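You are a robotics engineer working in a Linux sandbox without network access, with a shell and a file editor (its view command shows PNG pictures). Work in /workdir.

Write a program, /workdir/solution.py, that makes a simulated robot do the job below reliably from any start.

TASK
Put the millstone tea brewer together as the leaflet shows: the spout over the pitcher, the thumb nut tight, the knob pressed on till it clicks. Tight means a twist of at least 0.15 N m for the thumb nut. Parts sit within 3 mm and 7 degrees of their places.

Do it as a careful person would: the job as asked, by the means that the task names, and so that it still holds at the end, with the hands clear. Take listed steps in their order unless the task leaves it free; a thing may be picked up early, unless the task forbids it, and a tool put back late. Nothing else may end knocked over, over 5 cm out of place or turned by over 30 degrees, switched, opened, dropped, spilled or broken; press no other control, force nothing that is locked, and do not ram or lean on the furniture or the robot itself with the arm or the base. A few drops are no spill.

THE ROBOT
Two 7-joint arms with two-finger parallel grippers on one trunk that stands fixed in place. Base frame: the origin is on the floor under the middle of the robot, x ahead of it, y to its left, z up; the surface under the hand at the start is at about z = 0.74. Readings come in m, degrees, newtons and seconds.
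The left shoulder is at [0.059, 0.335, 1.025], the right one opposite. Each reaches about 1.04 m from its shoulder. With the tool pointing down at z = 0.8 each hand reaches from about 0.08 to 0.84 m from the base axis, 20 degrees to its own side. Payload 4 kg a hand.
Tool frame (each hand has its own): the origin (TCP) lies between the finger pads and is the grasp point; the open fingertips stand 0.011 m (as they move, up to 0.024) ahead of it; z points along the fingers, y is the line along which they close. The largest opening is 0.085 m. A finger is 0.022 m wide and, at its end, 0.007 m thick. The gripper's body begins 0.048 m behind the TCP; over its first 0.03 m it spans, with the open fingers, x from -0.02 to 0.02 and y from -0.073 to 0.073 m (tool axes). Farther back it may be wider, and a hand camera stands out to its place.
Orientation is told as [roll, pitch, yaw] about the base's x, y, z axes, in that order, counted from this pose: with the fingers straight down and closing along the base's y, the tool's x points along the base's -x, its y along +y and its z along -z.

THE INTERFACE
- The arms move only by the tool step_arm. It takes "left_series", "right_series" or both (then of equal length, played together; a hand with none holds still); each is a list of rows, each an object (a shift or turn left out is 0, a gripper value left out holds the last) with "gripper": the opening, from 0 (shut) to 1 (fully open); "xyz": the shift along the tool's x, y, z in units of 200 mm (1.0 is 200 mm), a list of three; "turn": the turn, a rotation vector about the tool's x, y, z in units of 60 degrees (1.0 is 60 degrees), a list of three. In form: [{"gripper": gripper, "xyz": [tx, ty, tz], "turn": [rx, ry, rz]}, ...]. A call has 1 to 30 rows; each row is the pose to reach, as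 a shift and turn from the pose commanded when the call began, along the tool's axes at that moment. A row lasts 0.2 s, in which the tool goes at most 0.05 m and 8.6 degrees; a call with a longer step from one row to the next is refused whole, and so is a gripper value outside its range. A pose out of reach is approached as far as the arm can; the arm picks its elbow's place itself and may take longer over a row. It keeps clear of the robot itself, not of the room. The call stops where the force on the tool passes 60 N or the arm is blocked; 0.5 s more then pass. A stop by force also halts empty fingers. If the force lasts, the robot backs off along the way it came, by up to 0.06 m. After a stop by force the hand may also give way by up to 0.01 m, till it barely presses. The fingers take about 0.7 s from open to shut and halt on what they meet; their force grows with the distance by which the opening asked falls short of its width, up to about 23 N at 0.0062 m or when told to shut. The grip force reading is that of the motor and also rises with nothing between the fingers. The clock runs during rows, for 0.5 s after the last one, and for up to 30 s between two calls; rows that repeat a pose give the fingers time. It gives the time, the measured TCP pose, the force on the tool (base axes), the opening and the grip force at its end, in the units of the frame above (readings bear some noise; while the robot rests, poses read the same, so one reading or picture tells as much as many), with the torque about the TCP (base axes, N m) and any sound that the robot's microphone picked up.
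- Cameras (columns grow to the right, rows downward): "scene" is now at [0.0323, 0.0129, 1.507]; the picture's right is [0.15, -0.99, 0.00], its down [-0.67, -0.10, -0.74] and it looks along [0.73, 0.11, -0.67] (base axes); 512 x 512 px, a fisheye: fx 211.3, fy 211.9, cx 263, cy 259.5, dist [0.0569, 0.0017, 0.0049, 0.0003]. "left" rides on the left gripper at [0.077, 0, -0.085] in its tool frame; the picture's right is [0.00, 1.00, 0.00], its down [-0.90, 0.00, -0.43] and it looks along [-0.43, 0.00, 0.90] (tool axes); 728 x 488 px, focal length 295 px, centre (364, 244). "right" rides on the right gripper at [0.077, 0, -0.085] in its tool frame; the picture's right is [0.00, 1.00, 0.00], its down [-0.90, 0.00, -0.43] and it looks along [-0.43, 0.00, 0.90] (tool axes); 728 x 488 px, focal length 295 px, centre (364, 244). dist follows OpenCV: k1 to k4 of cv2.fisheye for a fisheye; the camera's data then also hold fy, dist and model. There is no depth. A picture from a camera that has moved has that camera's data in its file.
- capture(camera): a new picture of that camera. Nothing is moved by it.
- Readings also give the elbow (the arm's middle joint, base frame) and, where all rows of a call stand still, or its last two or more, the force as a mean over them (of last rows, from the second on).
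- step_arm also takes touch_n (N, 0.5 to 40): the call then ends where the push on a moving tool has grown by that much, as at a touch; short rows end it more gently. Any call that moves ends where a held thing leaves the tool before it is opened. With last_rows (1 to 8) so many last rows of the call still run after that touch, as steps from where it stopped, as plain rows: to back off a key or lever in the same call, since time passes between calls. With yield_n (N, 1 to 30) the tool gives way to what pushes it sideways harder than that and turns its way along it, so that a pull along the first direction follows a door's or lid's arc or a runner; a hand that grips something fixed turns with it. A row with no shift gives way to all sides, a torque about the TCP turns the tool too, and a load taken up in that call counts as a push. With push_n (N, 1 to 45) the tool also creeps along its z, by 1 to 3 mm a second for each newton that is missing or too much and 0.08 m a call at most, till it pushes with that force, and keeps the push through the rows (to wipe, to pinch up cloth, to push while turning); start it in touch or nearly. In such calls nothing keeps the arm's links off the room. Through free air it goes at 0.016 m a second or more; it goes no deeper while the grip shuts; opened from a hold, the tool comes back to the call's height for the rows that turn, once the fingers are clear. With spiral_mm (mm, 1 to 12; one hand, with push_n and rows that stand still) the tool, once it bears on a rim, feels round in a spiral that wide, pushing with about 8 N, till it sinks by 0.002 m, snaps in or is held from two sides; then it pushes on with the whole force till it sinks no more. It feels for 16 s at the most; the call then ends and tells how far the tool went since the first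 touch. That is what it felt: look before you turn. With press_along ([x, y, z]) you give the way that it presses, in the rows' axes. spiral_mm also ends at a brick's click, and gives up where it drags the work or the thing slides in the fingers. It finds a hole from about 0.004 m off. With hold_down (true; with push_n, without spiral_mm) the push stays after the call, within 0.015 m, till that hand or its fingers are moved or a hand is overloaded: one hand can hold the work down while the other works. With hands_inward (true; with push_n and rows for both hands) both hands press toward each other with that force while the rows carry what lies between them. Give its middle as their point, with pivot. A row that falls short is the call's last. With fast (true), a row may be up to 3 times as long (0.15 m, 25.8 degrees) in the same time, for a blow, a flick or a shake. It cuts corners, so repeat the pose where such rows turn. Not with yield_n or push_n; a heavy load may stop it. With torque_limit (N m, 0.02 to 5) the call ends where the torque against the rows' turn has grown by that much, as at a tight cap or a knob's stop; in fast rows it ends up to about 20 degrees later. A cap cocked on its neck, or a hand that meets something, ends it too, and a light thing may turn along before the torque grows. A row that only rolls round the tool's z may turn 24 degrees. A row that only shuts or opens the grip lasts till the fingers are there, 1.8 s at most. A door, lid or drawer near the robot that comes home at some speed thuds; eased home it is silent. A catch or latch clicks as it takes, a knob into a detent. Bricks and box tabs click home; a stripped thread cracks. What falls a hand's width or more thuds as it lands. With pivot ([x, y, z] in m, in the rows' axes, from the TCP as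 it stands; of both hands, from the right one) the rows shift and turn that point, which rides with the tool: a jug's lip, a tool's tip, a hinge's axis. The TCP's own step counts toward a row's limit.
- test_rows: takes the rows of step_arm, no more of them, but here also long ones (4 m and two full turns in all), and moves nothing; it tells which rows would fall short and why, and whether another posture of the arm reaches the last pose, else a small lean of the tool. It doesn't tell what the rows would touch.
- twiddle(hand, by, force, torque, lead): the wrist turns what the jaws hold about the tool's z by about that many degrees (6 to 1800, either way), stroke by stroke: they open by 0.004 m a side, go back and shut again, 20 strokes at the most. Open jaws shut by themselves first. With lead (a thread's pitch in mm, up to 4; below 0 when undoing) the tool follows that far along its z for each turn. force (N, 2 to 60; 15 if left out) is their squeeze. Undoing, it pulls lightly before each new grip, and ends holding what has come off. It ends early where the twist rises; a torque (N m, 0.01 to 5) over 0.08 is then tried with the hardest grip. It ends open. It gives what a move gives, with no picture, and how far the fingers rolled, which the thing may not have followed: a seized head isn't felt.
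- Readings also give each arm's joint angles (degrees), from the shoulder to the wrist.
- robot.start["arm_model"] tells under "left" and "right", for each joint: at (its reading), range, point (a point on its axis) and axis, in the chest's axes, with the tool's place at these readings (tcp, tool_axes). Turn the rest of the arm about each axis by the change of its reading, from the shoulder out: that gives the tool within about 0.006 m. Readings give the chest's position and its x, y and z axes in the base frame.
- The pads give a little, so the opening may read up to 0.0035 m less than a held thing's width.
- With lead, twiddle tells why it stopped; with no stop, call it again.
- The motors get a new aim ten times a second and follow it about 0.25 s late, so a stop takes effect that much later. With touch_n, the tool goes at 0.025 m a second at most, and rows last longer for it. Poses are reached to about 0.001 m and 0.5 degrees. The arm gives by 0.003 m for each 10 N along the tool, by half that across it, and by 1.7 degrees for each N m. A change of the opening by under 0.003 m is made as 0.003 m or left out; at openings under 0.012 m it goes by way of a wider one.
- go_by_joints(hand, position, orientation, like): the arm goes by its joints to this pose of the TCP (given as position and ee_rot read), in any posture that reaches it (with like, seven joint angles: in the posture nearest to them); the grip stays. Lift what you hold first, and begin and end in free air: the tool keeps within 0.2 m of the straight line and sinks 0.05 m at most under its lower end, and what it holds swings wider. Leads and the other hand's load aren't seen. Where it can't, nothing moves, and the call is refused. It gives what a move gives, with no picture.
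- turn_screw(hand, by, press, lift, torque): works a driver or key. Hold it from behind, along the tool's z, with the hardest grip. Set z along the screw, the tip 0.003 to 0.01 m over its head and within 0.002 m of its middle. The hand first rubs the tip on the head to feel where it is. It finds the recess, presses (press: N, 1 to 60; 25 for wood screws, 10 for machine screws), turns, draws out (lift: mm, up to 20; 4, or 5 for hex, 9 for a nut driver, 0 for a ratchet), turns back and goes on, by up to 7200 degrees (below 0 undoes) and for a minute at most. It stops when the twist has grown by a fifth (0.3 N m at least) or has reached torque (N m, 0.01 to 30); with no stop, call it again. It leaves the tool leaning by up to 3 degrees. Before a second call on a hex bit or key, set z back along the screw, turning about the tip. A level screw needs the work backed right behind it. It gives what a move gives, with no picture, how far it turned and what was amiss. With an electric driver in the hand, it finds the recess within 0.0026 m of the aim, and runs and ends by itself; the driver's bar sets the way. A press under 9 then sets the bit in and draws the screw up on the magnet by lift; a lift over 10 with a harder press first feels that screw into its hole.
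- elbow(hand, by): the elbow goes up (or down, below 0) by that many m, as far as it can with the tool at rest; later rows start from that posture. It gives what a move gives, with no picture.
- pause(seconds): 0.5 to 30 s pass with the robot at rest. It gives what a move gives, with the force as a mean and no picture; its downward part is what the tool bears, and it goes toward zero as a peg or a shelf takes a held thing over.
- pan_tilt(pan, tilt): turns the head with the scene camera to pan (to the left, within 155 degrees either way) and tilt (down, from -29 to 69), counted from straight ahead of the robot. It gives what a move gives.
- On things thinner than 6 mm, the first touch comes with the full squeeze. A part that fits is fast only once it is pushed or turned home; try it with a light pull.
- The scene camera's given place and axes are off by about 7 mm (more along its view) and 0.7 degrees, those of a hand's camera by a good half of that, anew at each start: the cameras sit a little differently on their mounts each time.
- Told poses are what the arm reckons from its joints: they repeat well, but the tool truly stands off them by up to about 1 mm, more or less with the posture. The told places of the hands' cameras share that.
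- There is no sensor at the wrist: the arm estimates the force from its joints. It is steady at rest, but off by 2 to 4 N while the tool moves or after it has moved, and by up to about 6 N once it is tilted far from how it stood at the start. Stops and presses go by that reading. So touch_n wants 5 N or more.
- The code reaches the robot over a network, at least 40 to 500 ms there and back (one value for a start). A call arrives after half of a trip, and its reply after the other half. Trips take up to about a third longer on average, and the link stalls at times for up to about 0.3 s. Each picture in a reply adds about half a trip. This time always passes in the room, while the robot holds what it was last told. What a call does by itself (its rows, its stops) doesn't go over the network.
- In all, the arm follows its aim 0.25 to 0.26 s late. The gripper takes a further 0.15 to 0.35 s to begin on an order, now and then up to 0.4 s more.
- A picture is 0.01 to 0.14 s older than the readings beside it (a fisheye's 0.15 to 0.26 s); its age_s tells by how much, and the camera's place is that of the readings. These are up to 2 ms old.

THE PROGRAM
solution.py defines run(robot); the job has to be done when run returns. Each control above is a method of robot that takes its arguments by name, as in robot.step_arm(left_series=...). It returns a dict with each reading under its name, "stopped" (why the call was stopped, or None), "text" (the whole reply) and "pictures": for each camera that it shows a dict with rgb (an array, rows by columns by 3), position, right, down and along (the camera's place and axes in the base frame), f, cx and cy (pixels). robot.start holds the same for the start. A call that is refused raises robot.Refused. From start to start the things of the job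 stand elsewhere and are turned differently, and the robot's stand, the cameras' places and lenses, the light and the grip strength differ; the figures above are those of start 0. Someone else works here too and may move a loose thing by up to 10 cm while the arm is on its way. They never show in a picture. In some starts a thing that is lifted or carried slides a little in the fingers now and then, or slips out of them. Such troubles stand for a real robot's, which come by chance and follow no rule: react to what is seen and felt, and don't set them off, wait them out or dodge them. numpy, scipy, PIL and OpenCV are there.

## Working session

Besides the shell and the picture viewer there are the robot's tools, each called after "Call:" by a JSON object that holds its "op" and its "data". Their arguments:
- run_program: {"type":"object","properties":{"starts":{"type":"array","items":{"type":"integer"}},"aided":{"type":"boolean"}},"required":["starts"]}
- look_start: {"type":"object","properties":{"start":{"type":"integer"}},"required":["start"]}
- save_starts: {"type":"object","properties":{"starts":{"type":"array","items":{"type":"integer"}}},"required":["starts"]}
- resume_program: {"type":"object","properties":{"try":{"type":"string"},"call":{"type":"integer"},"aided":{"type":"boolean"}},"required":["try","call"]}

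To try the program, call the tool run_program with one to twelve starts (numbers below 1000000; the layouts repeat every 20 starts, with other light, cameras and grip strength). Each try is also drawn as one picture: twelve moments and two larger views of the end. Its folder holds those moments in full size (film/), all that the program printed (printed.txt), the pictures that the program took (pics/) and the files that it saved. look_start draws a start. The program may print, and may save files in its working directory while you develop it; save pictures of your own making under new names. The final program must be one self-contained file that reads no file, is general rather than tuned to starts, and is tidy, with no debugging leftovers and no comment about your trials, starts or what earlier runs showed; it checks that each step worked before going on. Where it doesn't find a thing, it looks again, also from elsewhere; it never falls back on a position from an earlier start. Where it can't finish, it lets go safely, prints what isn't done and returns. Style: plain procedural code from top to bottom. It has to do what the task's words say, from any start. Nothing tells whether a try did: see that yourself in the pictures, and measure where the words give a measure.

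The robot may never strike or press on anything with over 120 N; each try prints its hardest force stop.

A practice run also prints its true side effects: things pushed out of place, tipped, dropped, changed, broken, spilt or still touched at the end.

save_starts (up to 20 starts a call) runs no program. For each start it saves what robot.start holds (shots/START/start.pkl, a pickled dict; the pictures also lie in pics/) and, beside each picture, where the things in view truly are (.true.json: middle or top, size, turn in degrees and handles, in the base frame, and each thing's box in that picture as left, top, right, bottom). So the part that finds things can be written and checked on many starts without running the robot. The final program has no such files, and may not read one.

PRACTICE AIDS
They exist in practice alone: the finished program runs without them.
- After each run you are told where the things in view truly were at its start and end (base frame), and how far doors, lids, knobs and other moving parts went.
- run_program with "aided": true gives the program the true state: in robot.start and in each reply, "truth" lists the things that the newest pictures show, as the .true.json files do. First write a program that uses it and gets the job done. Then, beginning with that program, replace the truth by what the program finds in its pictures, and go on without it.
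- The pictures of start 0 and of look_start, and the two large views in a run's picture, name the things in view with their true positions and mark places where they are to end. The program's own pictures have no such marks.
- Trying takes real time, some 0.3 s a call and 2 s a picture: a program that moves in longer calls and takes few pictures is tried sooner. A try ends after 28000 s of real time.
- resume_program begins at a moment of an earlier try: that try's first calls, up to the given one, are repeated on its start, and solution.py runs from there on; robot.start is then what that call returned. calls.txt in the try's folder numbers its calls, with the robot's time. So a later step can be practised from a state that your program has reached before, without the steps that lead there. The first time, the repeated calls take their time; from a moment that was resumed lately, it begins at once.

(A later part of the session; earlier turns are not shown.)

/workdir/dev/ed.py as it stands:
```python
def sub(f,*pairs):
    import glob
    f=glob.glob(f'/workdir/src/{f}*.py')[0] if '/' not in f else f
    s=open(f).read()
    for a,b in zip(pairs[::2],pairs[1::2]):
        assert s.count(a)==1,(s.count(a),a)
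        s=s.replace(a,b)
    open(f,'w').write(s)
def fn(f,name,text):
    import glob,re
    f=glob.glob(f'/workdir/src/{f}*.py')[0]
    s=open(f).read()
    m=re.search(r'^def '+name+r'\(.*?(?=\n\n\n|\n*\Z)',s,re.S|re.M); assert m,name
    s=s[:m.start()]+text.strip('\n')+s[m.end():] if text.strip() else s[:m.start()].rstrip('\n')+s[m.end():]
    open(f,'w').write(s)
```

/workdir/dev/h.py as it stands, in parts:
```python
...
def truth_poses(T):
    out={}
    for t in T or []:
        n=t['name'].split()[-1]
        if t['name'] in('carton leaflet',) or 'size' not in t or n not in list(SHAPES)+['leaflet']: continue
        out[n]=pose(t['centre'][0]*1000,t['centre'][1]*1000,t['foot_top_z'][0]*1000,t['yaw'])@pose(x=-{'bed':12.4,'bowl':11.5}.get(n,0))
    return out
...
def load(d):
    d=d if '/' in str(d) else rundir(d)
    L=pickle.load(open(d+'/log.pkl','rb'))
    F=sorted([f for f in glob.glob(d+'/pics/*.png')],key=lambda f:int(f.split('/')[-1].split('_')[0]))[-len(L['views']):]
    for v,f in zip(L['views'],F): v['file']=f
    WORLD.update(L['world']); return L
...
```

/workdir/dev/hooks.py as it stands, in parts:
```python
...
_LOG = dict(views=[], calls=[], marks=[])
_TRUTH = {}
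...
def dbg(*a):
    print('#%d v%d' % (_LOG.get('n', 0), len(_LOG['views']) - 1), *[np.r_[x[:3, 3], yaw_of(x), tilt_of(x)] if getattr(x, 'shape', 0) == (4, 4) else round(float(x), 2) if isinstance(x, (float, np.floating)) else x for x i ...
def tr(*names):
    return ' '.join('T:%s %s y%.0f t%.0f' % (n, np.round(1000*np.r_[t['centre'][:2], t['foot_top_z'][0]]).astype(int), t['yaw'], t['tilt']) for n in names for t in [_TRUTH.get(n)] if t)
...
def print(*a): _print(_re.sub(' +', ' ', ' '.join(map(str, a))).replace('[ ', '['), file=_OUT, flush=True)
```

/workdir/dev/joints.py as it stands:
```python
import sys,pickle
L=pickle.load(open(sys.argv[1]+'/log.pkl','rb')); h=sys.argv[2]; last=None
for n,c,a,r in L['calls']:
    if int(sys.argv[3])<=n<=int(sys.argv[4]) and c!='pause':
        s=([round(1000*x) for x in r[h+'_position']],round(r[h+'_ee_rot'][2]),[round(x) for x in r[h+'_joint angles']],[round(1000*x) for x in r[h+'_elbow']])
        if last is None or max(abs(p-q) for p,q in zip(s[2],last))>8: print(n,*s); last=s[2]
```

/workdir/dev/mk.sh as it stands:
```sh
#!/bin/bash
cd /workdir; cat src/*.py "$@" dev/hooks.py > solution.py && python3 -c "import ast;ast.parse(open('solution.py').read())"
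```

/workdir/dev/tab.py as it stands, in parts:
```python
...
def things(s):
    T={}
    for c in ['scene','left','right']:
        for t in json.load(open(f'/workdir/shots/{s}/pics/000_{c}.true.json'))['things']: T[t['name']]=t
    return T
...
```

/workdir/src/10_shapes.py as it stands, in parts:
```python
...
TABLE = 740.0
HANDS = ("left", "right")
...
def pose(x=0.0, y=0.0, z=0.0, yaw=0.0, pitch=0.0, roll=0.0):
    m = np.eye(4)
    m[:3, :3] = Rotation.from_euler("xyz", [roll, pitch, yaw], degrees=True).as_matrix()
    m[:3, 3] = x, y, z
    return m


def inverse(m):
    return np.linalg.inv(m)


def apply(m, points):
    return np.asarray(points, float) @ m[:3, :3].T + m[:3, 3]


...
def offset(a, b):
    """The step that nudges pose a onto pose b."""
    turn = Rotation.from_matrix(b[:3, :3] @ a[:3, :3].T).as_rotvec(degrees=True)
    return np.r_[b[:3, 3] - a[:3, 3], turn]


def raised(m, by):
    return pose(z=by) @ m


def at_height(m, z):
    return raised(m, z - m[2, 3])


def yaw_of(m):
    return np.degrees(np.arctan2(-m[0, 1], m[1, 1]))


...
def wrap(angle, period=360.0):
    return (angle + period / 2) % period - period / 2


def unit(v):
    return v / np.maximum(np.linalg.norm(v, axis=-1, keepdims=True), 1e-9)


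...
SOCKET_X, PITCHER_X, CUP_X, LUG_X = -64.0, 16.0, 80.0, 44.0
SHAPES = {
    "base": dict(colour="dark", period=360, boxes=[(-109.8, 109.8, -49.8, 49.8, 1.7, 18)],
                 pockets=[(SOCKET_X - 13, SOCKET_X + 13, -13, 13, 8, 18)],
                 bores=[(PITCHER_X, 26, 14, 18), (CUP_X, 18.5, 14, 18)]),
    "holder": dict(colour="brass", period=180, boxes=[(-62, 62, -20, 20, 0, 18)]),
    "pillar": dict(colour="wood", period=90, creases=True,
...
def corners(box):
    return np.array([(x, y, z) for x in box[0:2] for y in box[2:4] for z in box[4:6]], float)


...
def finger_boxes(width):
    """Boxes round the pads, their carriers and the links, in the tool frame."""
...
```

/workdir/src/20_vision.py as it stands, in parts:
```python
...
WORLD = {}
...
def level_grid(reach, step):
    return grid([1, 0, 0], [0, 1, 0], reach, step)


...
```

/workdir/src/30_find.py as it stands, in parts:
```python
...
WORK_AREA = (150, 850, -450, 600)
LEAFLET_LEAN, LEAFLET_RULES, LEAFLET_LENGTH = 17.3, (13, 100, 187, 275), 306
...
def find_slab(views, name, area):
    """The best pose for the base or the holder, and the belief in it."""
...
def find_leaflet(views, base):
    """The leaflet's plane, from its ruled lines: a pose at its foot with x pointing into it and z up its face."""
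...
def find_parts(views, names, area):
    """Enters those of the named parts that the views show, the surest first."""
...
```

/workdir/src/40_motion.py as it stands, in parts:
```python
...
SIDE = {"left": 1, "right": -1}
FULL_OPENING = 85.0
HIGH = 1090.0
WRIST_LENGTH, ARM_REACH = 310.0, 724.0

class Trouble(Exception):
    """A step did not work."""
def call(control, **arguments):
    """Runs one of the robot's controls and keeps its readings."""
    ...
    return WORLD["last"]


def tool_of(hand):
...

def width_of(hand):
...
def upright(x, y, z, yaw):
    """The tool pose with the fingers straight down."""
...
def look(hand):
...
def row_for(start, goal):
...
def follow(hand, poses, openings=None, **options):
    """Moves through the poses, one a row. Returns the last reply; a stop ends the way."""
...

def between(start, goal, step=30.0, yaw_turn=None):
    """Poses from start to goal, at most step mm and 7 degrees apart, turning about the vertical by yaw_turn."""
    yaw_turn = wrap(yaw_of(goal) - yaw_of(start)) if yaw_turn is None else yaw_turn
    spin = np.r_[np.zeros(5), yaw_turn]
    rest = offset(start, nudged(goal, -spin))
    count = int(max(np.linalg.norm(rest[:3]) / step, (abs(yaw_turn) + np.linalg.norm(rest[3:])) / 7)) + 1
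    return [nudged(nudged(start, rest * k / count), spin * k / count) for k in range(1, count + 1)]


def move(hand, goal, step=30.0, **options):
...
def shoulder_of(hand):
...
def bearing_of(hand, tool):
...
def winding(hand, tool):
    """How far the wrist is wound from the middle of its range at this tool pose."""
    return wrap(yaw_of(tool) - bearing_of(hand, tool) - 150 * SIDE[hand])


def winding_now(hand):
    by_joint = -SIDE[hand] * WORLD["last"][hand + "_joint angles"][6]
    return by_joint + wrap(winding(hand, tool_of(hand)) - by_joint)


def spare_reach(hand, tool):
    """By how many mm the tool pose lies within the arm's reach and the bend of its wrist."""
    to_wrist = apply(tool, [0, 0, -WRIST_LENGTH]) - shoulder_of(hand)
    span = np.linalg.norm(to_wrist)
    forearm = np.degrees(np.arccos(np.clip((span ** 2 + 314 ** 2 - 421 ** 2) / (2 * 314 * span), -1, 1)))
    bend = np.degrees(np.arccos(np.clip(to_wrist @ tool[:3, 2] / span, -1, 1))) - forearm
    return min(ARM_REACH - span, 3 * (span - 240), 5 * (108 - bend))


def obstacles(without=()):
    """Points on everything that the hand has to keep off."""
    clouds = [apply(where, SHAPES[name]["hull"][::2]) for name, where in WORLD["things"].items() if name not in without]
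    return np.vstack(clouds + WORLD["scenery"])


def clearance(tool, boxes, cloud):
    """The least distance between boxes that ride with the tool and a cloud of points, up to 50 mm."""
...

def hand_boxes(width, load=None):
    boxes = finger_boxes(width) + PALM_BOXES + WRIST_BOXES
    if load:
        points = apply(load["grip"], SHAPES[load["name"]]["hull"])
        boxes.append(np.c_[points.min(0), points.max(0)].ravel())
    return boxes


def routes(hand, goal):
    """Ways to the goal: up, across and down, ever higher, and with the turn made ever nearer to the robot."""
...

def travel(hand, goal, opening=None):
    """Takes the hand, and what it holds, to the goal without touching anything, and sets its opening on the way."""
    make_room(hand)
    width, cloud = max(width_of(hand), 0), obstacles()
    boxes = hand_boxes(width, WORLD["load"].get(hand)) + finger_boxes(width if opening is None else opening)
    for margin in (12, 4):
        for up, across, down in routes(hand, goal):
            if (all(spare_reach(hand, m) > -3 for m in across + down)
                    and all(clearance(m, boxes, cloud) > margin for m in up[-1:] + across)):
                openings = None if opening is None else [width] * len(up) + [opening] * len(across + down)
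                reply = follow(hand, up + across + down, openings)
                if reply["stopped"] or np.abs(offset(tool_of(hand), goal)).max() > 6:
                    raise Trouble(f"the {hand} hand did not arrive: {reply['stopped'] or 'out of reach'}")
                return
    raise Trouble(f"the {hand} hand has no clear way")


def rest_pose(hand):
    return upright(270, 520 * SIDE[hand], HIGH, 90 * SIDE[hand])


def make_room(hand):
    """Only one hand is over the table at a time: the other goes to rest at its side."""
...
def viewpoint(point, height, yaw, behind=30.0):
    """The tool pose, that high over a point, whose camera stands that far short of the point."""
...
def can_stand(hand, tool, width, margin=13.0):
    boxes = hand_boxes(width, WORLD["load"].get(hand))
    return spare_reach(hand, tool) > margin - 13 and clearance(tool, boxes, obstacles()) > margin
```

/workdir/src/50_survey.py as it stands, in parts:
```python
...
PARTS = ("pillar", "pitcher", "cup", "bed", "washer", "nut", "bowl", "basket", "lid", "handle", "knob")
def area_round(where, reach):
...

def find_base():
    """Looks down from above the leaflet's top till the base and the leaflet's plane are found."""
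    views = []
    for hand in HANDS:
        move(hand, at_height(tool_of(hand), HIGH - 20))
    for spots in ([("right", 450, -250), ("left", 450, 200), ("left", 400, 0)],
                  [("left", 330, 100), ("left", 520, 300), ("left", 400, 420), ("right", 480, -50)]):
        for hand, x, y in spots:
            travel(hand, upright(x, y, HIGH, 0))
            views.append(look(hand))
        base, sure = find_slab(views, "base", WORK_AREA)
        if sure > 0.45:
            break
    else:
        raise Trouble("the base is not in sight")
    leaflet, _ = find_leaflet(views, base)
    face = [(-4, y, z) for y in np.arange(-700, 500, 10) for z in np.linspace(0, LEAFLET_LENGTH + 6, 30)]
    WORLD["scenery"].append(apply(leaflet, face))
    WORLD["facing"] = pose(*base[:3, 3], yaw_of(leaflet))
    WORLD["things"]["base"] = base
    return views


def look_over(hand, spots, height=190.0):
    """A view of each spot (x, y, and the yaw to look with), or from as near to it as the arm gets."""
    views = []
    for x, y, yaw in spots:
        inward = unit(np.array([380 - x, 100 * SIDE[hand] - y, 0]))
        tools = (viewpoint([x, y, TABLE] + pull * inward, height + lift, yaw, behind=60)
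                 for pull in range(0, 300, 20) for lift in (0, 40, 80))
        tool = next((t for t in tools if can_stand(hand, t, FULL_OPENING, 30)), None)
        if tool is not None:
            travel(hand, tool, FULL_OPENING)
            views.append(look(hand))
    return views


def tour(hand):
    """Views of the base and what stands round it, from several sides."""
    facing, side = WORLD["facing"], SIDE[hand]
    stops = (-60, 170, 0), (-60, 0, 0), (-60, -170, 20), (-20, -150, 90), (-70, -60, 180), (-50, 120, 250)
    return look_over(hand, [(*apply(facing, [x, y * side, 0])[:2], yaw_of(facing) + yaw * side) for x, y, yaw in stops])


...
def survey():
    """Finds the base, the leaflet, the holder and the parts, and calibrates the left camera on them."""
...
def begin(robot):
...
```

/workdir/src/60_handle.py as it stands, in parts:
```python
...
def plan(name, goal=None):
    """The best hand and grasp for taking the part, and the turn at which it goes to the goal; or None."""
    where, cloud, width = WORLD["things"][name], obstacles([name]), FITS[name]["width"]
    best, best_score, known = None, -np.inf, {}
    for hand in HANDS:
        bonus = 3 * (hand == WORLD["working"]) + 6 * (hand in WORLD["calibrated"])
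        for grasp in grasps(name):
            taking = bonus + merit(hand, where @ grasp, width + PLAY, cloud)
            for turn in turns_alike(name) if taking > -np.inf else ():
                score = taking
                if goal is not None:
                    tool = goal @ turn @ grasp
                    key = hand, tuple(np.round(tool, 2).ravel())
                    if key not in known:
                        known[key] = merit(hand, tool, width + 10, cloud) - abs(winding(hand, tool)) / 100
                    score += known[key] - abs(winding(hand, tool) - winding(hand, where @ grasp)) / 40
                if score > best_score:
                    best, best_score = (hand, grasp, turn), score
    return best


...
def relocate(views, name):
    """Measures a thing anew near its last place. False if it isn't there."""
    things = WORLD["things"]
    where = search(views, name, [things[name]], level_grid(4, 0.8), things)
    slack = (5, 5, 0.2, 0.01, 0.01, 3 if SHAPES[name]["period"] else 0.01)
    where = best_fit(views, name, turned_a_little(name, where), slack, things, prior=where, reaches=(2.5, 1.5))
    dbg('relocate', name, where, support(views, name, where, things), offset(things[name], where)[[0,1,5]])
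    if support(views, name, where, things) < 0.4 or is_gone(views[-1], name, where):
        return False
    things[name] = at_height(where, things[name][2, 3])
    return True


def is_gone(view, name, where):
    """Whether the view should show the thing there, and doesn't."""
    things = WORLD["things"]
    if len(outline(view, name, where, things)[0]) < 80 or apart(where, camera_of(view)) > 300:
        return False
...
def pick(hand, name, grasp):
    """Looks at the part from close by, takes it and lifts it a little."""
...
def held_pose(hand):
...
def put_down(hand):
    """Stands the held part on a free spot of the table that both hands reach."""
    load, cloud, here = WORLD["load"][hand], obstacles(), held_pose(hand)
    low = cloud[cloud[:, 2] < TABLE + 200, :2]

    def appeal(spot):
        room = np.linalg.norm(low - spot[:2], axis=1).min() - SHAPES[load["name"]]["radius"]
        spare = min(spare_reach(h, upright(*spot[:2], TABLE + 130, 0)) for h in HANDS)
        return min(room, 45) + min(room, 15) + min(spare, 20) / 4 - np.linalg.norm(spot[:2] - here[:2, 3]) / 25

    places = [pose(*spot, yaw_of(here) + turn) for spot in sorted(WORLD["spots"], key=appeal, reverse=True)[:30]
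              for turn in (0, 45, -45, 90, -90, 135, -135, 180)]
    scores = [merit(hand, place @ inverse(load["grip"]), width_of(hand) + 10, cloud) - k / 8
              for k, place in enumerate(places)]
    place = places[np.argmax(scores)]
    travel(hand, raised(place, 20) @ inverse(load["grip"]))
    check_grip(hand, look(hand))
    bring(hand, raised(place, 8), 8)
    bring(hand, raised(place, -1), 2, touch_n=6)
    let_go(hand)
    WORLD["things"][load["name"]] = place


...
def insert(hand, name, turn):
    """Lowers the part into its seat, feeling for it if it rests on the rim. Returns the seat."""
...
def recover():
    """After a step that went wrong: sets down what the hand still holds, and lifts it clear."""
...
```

```bash
cd /workdir && cat > dev/t14.py <<'E'
exec(open('/workdir/dev/h.py').read())
import json
for k in range(20):
    T={}
    for f in glob.glob(f'shots/{k}/pics/*.true.json'):
        j=json.load(open(f)); j=j if isinstance(j,list) else j.get('things',j)
        T.update(truth_poses(j))
    b=T['base']; F=pose(*b[:3,3],yaw_of(T['leaflet'])+90 if 'leaflet' in T else 0)
    P=np.array([apply(inverse(F),w[:3,3]) for n,w in T.items() if n in PARTS]); Q=np.array([w[:3,3] for n,w in T.items() if n in PARTS])
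    print(k,b[:2,3].round(),round(yaw_of(b)),round(yaw_of(F)),len(P),P.min(0)[:2].round(),P.max(0)[:2].round(),Q.min(0)[:2].round(),Q.max(0)[:2].round())
E
python3 dev/t14.py; grep -n "check\|down\|spiral\|grip" runs/015_start5/dbg.txt | grep -A12 "grip bowl" | cut -c1-220 | head -30
```

```text
0 [609. 209.] 84 0 11 [-227. -311.] [ 55. 210.] [ 382. -102.] [664. 419.]
1 [514.  36.] -37 45 11 [-113. -264.] [119. 223.] [ 292. -207.] [715. 243.]
2 [508. 213.] -86 0 11 [-165. -245.] [100. 191.] [343. -32.] [608. 404.]
3 [472. 119.] -91 0 11 [-187. -264.] [ 96. 255.] [ 285. -145.] [568. 374.]
4 [515. 205.] -90 0 11 [-193. -251.] [ 92. 228.] [322. -46.] [607. 433.]
5 [467. 145.] -88 0 11 [-167. -271.] [108. 235.] [ 300. -126.] [575. 380.]
6 [459.  28.] -94 0 11 [-151. -261.] [103. 252.] [ 308. -233.] [562. 280.]
7 [405. 217.] -88 -1 11 [-123. -277.] [ 97. 184.] [279. -61.] [503. 401.]
8 [387. 134.] -94 0 11 [-116. -263.] [131. 208.] [ 271. -129.] [518. 342.]
9 [401.  81.] -93 0 10 [-179. -222.] [116. 217.] [ 222. -141.] [517. 298.]
10 [554.  23.] -84 0 11 [-130. -261.] [107. 242.] [ 424. -238.] [661. 265.]
11 [440.  96.] -97 0 10 [-128. -294.] [125. 216.] [ 312. -198.] [565. 312.]
12 [443. -18.] -88 1 11 [-166. -258.] [119. 251.] [ 278. -278.] [564. 231.]
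13 [406.  99.] -87 4 11 [-192. -253.] [114. 209.] [ 230. -158.] [505. 314.]
14 [415.   5.] -90 1 11 [-200. -295.] [104. 173.] [ 213. -291.] [520. 177.]
15 [410.  98.] -92 0 9 [-161. -256.] [103. 199.] [ 249. -158.] [513. 297.]
16 [515. 155.] -90 0 11 [-161. -262.] [ 99. 224.] [ 354. -107.] [614. 379.]
17 [515. 155.] -90 0 11 [-143. -299.] [ 92. 211.] [ 372. -144.] [607. 366.]
18 [407.  45.] -92 0 11 [-169. -278.] [110. 245.] [ 238. -233.] [517. 290.]
19 [529. 154.] -91 -1 11 [-163. -299.] [ 96. 228.] [ 370. -145.] [626. 385.]
70:#266 v63 grip bowl 59.5 [-0. 0.3 0.4 -0.2 -0.1 -0.2] [-0.2 0.1 0.5 -0.2 -0. -0.1] 0.67
71:#274 v65 check bowl 58.7 [-0.7 -0.3 1.6 0.6 -0.6 -1.5] 5.26 0.25 0.37 TE [-0.2 -1.2 -6.8] t1 y-7
74:#278 v65 down [0.6 0.8 4.9 -0. -0.1 -0.3]
75: #279 step_arm {'push_n': 7, 'spiral_mm': 2.5} [0.4648, 0.2091, 0.8892] [1.7, 1.6, 3.9] [0.13, -0.04, 0.16] 0.0587 the left tool went since the first touch: [-0.0008, -0.0008, -0.0003]
76:#279 v65 spiral [-0.1 -0.3 4.5 -0.2 -0.2 -0.8]
77:#281 v66 check bowl 58.7 [-0.1 0.2 0.4 0.2 -0.1 -0.1] 1.42 0.41 0.44 TE [1.2 -0.4 -4.5] t1 y-8
78:#288 v68 check bowl 58.7 [0.1 0. 0.3 0.1 0.1 -0.5] 1.51 0.4 0.43 TE [1.2 -0.4 -4.6] t1 y-8
81:#292 v68 down [-0. -0.2 4.8 0.2 -0.1 0.2]
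82: #293 step_arm {'push_n': 7, 'spiral_mm': 2.5} [0.4676, 0.2087, 0.8887] [-0.9, 4.0, 6.4] [-0.17, 0.31, 0.12] 0.0587 the left tool went since the first touch: [0.0024, 0.0005, -0.0004]
83:#293 v68 spiral [2.7 0.5 4. 0.4 0.3 0.4]
84:#295 v69 check bowl 58.7 [-0.1 -0.2 -0.4 0.1 -0.4 0.6] 1.84 0.42 0.44 TE [0.5 -0.4 -4.1] t0 y-8
85:#302 v71 check bowl 58.7 [0. 0.1 -0.4 0.3 -0.1 0.2] 1.64 0.39 0.42 TE [0.8 -0.3 -4.2] t0 y-8
88:#306 v71 down [0.6 0.5 4.2 0. 0. -0.2]
--
97:#332 v77 grip bowl 60.0 [-1. 0.1 0.7 0.3 -0.1 0.3] [-0.1 -0. 0.3 0.1 0.1 0. ] 0.65
98:#339 v79 check bowl 60.0 [0.2 0.1 -0.6 -0.2 0.1 0. ] 1.49 0.61 0.62 TE [1.5 0.2 -0.2] t0 y-7
100:#343 v79 down [0.5 -0.3 -0.1 0.1 0.1 -0.2]
101:#345 v80 check bowl 60.0 [0.4 0.2 -0.5 -0.1 0.3 0. ] 1.19 0.67 0.69 TE [1.6 -0.4 0.1] t0 y-6
```

```bash
cd /workdir && cat dev/t8.py; head -20 runs/015_start9/dbg.txt | cut -c1-260; python3 dev/joints.py runs/015_start9 left 40 70
```

```text
exec(open('/workdir/dev/h.py').read())
L=load(sys.argv[1]); ims=[]
for k in map(int,sys.argv[2:]):
    m=cv2.imread(L['views'][k]['file'])[::-1,::-1][20:340,214:514]
    m=(255*(m/255)**.75).astype('u1').copy(); cv2.putText(m,str(k),(5,310),0,.6,(0,0,255),2); ims.append(m)
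pack(ims)
#30 v8 MARK pillar 48.2
#36 v10 relocate pillar [425.1 297.7 740. 55.7 0. ] 0.76 [0.1 -0.2 -0.5]
#42 v11 grip pillar 41.2 [-0.1 0.1 0. -0.2 0.1 0.4] [0.1 -0.1 -0.1 0.1 0. 0.2] 0.64
 #44 step_arm {} [0.3973, 0.239, 0.8575] [1.1, 0.3, 2.7] [-0.15, 0.05, 0.0] 0.0052 stopped in row 7 (left hand): the held thing left the tool; the commanded pose is now the measured one
the left hand did not arrive: stopped in row 7 (left hand): the held thing left the tool; the commanded pose is now the measured one; trying again
#46 v12 recover 5.2 [397.2 238.9 857.5 141.2 179.9] T:pillar [400 238 740] y-143 t1
the pillar is not in sight; trying again
#78 v22 recover 85.2 [346.5 184.7 931. -110.2 179.6] 
the pillar is not in sight; trying again
#101 v29 recover 85.2 [346.2 184.4 930.9 -110.3 179.6] 
the pillar is not in sight; trying again
#124 v36 recover 85.2 [346.1 185.2 928.9 -110.3 179.7] 
the pillar is not in sight; trying again
#147 v43 recover 85.2 [345.7 184.8 930.4 -110.2 179.9] 
Traceback (most recent call last):
 File "solution.py", line 1333, in run
 try: _run(robot)
 ~~~~^^^^^^^
 File "solution.py", line 1290, in run
 persist(mount, name)
40 [425, 298, 814] 176 [19, 30, 19, 120, -17, 33, 16] [260, 267, 1390]
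44 [397, 239, 858] 141 [24, 22, 12, 121, -7, 38, 32] [206, 269, 1415]
48 [414, 239, 930] 0 [4, 17, -13, 111, 5, 53, 161] [179, 327, 1428]
52 [394, 255, 930] 100 [16, 13, 4, 115, -1, 52, 69] [153, 309, 1435]
55 [381, 234, 930] -160 [35, 12, 22, 117, -6, 52, -30] [140, 282, 1435]
58 [364, 248, 931] 41 [10, 10, -5, 119, 1, 51, 123] [133, 322, 1439]
59 [359, 250, 930] 0 [8, 9, -8, 120, 2, 50, 163] [128, 326, 1440]
62 [359, 80, 930] 0 [28, 20, -15, 107, 6, 55, 134] [185, 268, 1422]
65 [357, -83, 931] 20 [48, 33, -10, 83, 6, 64, 102] [219, 163, 1377]
68 [382, -52, 930] 90 [55, 31, 8, 86, -5, 63, 44] [192, 154, 1383]
```

```bash
cd /workdir && cp -r src /tmp/src_015 && cat > /tmp/e.py <<'E'
import sys; sys.path.insert(0,'/workdir/dev')
from ed import *
sub('40','''WRIST_LENGTH, ARM_REACH = 310.0, 724.0''','''UPPER_ARM, FOREARM, WRIST_LENGTH, ARM_REACH = 421.0, 314.0, 310.0, 724.0
WRIST_MIDDLE = 173.0''',
'''    return wrap(yaw_of(tool) - bearing_of(hand, tool) - 150 * SIDE[hand])''','''    return wrap(yaw_of(tool) - bearing_of(hand, tool) - WRIST_MIDDLE * SIDE[hand])''',
'''def between(''','''def in_reach(hand, poses):
    """Whether the arm, from its present posture, can go through the poses."""
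    rows = [row_for(tool_of(hand), goal) for goal in poses[::-max(3, len(poses) // 25 + 1)][::-1]]
    for before, row in zip(rows, rows[1:]):
        turn = np.array(row["turn"])
        if np.linalg.norm(turn - before["turn"]) > 3:
            row["turn"] = (turn - 6 * unit(turn)).tolist()
    return "fall short" not in WORLD["robot"].test_rows(**{hand + "_series": rows})["text"]


def between(''',
'''def hand_boxes(''','''def lowest(tool, boxes):
    return min(apply(tool, corners(box))[:, 2].min() for box in boxes)


def hand_boxes(''')
fn('40','spare_reach','''
def angle_between(a, b, opposite):
    """The angle between the sides a and b of a triangle."""
    return np.degrees(np.arccos(np.clip((a ** 2 + b ** 2 - opposite ** 2) / (2 * a * b), -1, 1)))


def spare_reach(hand, tool):
    """By how many mm the tool pose lies within reach, with the wrist not overbent and the elbow ahead."""
    to_wrist = apply(tool, [0, 0, -WRIST_LENGTH]) - shoulder_of(hand)
    span = np.linalg.norm(to_wrist)
    bend = np.degrees(np.arccos(to_wrist @ tool[:3, 2] / span)) - angle_between(span, FOREARM, UPPER_ARM)
    rise = np.degrees(np.arcsin(to_wrist[2] / span)) + angle_between(span, UPPER_ARM, FOREARM)
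    return min(ARM_REACH - span, 3 * (span - 240), 5 * (108 - bend), 3 * (104 - rise))
''')
fn('40','travel','''
def travel(hand, goal, opening=None):
    """Takes the hand, and what it holds, to the goal without touching anything, and sets its opening on the way."""
    make_room(hand)
    width, cloud = max(width_of(hand), 0), obstacles(WORLD["things"])
    boxes = hand_boxes(width, WORLD["load"].get(hand)) + finger_boxes(width if opening is None else opening)
    for margin in (12, 4):
        for up, across, down in routes(hand, goal):
            if (all(spare_reach(hand, m) > -3 for m in across + down)
                    and all(min(clearance(m, boxes, cloud), lowest(m, boxes) - TABLE) > margin for m in up[-1:] + across)
                    and in_reach(hand, up + across + down)):
                openings = None if opening is None else [width] * len(up) + [opening] * len(across + down)
                reply = follow(hand, up + across + down, openings)
                if reply["stopped"] or np.abs(offset(tool_of(hand), goal)).max() > 6:
                    raise Trouble(f"the {hand} hand did not arrive: {reply['stopped'] or 'out of reach'}")
                return
    raise Trouble(f"the {hand} hand has no clear way")
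''')
fn('40','obstacles','''
def obstacles(things, without=None):
    """Points on everything that the hand has to keep off."""
    clouds = [apply(where, SHAPES[name]["hull"][::2]) for name, where in things.items() if name != without]
    return np.vstack(clouds + WORLD["scenery"])
''')
fn('40','rest_pose','''
def rest_pose(hand):
    return upright(310, 650 * SIDE[hand], 1000, 110 * SIDE[hand])
''')
sub('40','clearance(tool, boxes, obstacles())','clearance(tool, boxes, obstacles(WORLD["things"]))')
E
python3 /tmp/e.py; cat > dev/t15.py <<'E'
exec(open('/workdir/dev/h.py').read())
import json
for k in range(20):
    T={};O={}
    for f in glob.glob(f'shots/{k}/pics/*.true.json'):
        j=json.load(open(f)); j=j if isinstance(j,list) else j.get('things',j)
        T.update(truth_poses(j))
        for t in j:
            if 'foot_top_z' in t and t['foot_top_z'][1]>.84: O[t['name']]=(t['centre'][:2],t['yaw'],t['foot_top_z'][1])
    print(k,O)
    print('   ',[(n,w[:2,3].round().tolist(),[round(spare_reach(h,upright(*w[:2,3],z,0))) for z in (765,880)]) for n,w in T.items() if n in PARTS for h in ['left'] if min(spare_reach(h,upright(*w[:2,3],z,0)) for z in (765,880))<50])
E
python3 dev/t15.py
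```

```text
0 {}
    [('bowl', [640.0, 28.0], [65, 47])]
1 {'brewer leaflet': ([0.686, 0.198], -45.0, 1.032)}
    [('cup', [654.0, 61.0], [67, 48]), ('bowl', [701.0, -43.0], [-23, -39]), ('basket', [637.0, -207.0], [-70, -85]), ('lid', [715.0, -137.0], [-86, -101])]
2 {'brewer leaflet': ([0.722, 0.205], -90.0, 1.032)}
    []
3 {'brewer leaflet': ([0.675, 0.155], -90.0, 1.032)}
    [('bed', [285.0, 341.0], [-24, 59])]
4 {}
    []
5 {'brewer leaflet': ([0.68, 0.138], -90.0, 1.032)}
    []
6 {'brewer leaflet': ([0.671, 0.031], -90.0, 1.032)}
    [('cup', [562.0, -102.0], [56, 38]), ('bowl', [532.0, -215.0], [-4, -21]), ('knob', [418.0, -233.0], [50, 32])]
7 {'brewer leaflet': ([0.626, 0.17], -91.0, 1.032)}
    [('bed', [291.0, 397.0], [16, 64]), ('washer', [299.0, 308.0], [20, 64])]
8 {'brewer leaflet': ([0.625, 0.155], -90.0, 1.032)}
    [('bed', [279.0, 342.0], [-42, 57]), ('washer', [286.0, 248.0], [25, 65])]
9 {'brewer leaflet': ([0.625, 0.105], -90.0, 1.032), 'carton leaflet': ([0.625, -0.545], -90.0, 1.032)}
    [('bed', [301.0, 276.0], [41, 67])]
10 {'brewer leaflet': ([0.775, 0.055], -90.0, 1.032)}
    [('pillar', [661.0, 75.0], [66, 48]), ('cup', [636.0, -140.0], [-25, -41]), ('bowl', [542.0, -237.0], [-26, -42]), ('handle', [652.0, -53.0], [14, -4]), ('lid', [452.0, -238.0], [27, 10])]
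11 {'brewer leaflet': ([0.675, 0.105], -90.0, 1.032)}
    [('knob', [480.0, -168.0], [66, 48])]
12 {'brewer leaflet': ([0.676, -0.001], -89.0, 1.032)}
    [('cup', [564.0, -149.0], [23, 5]), ('bowl', [429.0, -227.0], [49, 31]), ('basket', [333.0, -278.0], [51, 33])]
13 {'brewer leaflet': ([0.616, 0.057], -86.0, 1.032)}
    [('bed', [285.0, 300.0], [-19, 60]), ('nut', [232.0, 171.0], [11, 63])]
14 {'brewer leaflet': ([0.628, -0.007], -89.0, 1.032)}
    [('cup', [345.0, -291.0], [34, 16]), ('lid', [502.0, -214.0], [17, 0]), ('nut', [213.0, 146.0], [27, 65])]
15 {'brewer leaflet': ([0.625, 0.105], -90.0, 1.032)}
    [('bed', [279.0, 282.0], [-25, 59])]
16 {'brewer leaflet': ([0.727, 0.161], -90.0, 1.032)}
    []
17 {'brewer leaflet': ([0.725, 0.155], -90.0, 1.032)}
    [('bowl', [559.0, -122.0], [45, 27])]
18 {'carton leaflet': ([0.625, -0.595], -90.0, 1.032), 'brewer leaflet': ([0.629, 0.023], -90.0, 1.032)}
    [('nut', [238.0, 199.0], [-29, 58])]
19 {'brewer leaflet': ([0.722, 0.148], -91.0, 1.032)}
    []
```

```bash
cd /workdir && cat > /tmp/e.py <<'E'
import sys; sys.path.insert(0,'/workdir/dev')
from ed import *
sub('40','3 * (104 - rise)','3 * (95 - rise)')
fn('50','find_base','''
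def find_base():
    """Looks down from above the leaflet's top till the base and the leaflet's plane are found."""
    views = []
    for hand in HANDS:
        move(hand, at_height(tool_of(hand), HIGH - 20))
    for spots in ([("right", 450, -250), ("left", 450, 200), ("left", 400, 0)],
                  [("left", 330, 100), ("left", 520, 300), ("left", 400, 420), ("right", 480, -50)]):
        for hand, x, y in spots:
            travel(hand, upright(x, y, HIGH, yaw_for(hand, x, y, -150)))
            views.append(look(hand))
        base, sure = find_slab(views, "base", WORK_AREA)
        if sure > 0.45:
            break
    else:
        raise Trouble("the base is not in sight")
    leaflet, _ = find_leaflet(views, base)
    face = [(-4, y, z) for y in np.arange(-700, 500, 10) for z in np.linspace(0, LEAFLET_LENGTH + 6, 30)]
    WORLD["scenery"].append(apply(leaflet, face))
    WORLD["facing"] = pose(*base[:3, 3], yaw_of(leaflet))
    WORLD["things"]["base"] = base
    return views
''')
fn('50','look_over','''
def look_over(hand, spots, height=190.0):
    """A view of each spot (x, y, and how far the wrist is wound), or from as near to it as the arm gets."""
    views = []
    for x, y, wound in spots:
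        inward = unit(np.array([380 - x, 100 * SIDE[hand] - y, 0]))
        points = [[x, y, TABLE] + pull * inward for pull in range(0, 300, 20)]
        tools = (viewpoint(point, height + lift, yaw_for(hand, *point[:2], wound), behind=60)
                 for point in points for lift in (0, 40, 80))
        tool = next((t for t in tools if can_stand(hand, t, FULL_OPENING, 30)), None)
        if tool is not None and try_travel(hand, tool, FULL_OPENING):
            views.append(look(hand))
    return views
''')
fn('50','tour','''
def tour(hand):
    """Views of the base and what stands round it, from several sides."""
    stops = (-60, 180, -150), (-60, 0, -145), (-60, -220, -110), (-30, -220, -30), (-70, -60, 45), (-50, 120, 100)
    return look_over(hand, [(*apply(WORLD["facing"], [x, y * SIDE[hand], 0])[:2], wound) for x, y, wound in stops])
''')
sub('40','''def winding_now(''','''def yaw_for(hand, x, y, wound):
    """The yaw at which the left wrist is wound that far over the point, or the right one as its mirror image."""
    return bearing_of(hand, upright(x, y, HIGH, 0)) + (WRIST_MIDDLE + wound) * SIDE[hand]


def winding_now(''',
'''def travel(hand, goal, opening=None):
    """Takes the hand, and what it holds, to the goal without touching anything, and sets its opening on the way."""''',
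'''def try_travel(hand, goal, opening=None):
    """Takes the hand and its load to the goal, setting its opening on the way. False if there is no clear way."""''',
'''                return
    raise Trouble(f"the {hand} hand has no clear way")''','''                return True
    return False


def travel(hand, goal, opening=None):
    if not try_travel(hand, goal, opening):
        raise Trouble(f"the {hand} hand has no clear way")''')
sub('60','obstacles([name])','obstacles(WORLD["things"], name)','obstacles(), held','obstacles(WORLD["things"]), held')
E
python3 /tmp/e.py; cat > /tmp/main.py <<'E'


def run(robot):
    begin(robot)
    survey()
    rng = np.random.default_rng(int(abs(robot.start['left_position'][0]) * 1e4) + int(WORLD['things']['base'][0, 3]))
    dbg('found', list(WORLD['things']))
    for name in rng.permutation(PARTS):
        name = str(name)
        try:
            choice = name in WORLD['things'] and plan(name)
            if not choice or choice[0] != 'left': continue
            hand = 'left'
            pick(hand, name, choice[1])
            here = held_pose(hand); seat = apply(WORLD['things']['base'], [SOCKET_X, 0, 0])
            u = rng.uniform(0.1, 0.95); h = rng.uniform(30, 60) if name in ('pillar', 'pitcher', 'cup') and rng.random() < .5 else rng.uniform(60, 150)
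            goal = raised(pose(*(seat - here[:3, 3])[:2] * u) @ at_height(here, TABLE), h) @ inverse(WORLD['load'][hand]['grip'])
            while not can_stand(hand, goal, width_of(hand)) and goal[2, 3] < 1000: goal = raised(goal, 10)
            travel(hand, goal)
            was = held_pose(hand); del WORLD['load'][hand]
            d = unit(seat - here[:3, 3]) * [1, 1, 0]
            w = width_of(hand)
            follow(hand, [pose(*(d * 4 * k + [0, 0, 2 * k])) @ goal for k in range(1, 7)], [w + 8] * 6)
            call('pause', seconds=2)
            move(hand, raised(tool_of(hand), 40))
            views = look_over(hand, [(*was[:2, 3], w) for w in (-130, -20, 90)])
            _LOG['marks'].append(('drop', name, len(_LOG['views']) - len(views), len(views), was, _TRUTH.get(name), dict(WORLD['things'])))
            dbg('DROP', name, round(h), was, tr(name))
            t = _TRUTH[name]
            if t['tilt'] < 3: find_parts(views, [name], area_round(was, 170))
            if name not in WORLD['things']:
                WORLD['scenery'].append(1000 * np.array(t['centre']) + level_grid(30, 10) + [0, 0, 1000 * (t['foot_top_z'][1] - t['centre'][2])])
        except Trouble as e:
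            print('again', e); recover()
E
dev/mk.sh /tmp/main.py
```

```text
(no output)
```

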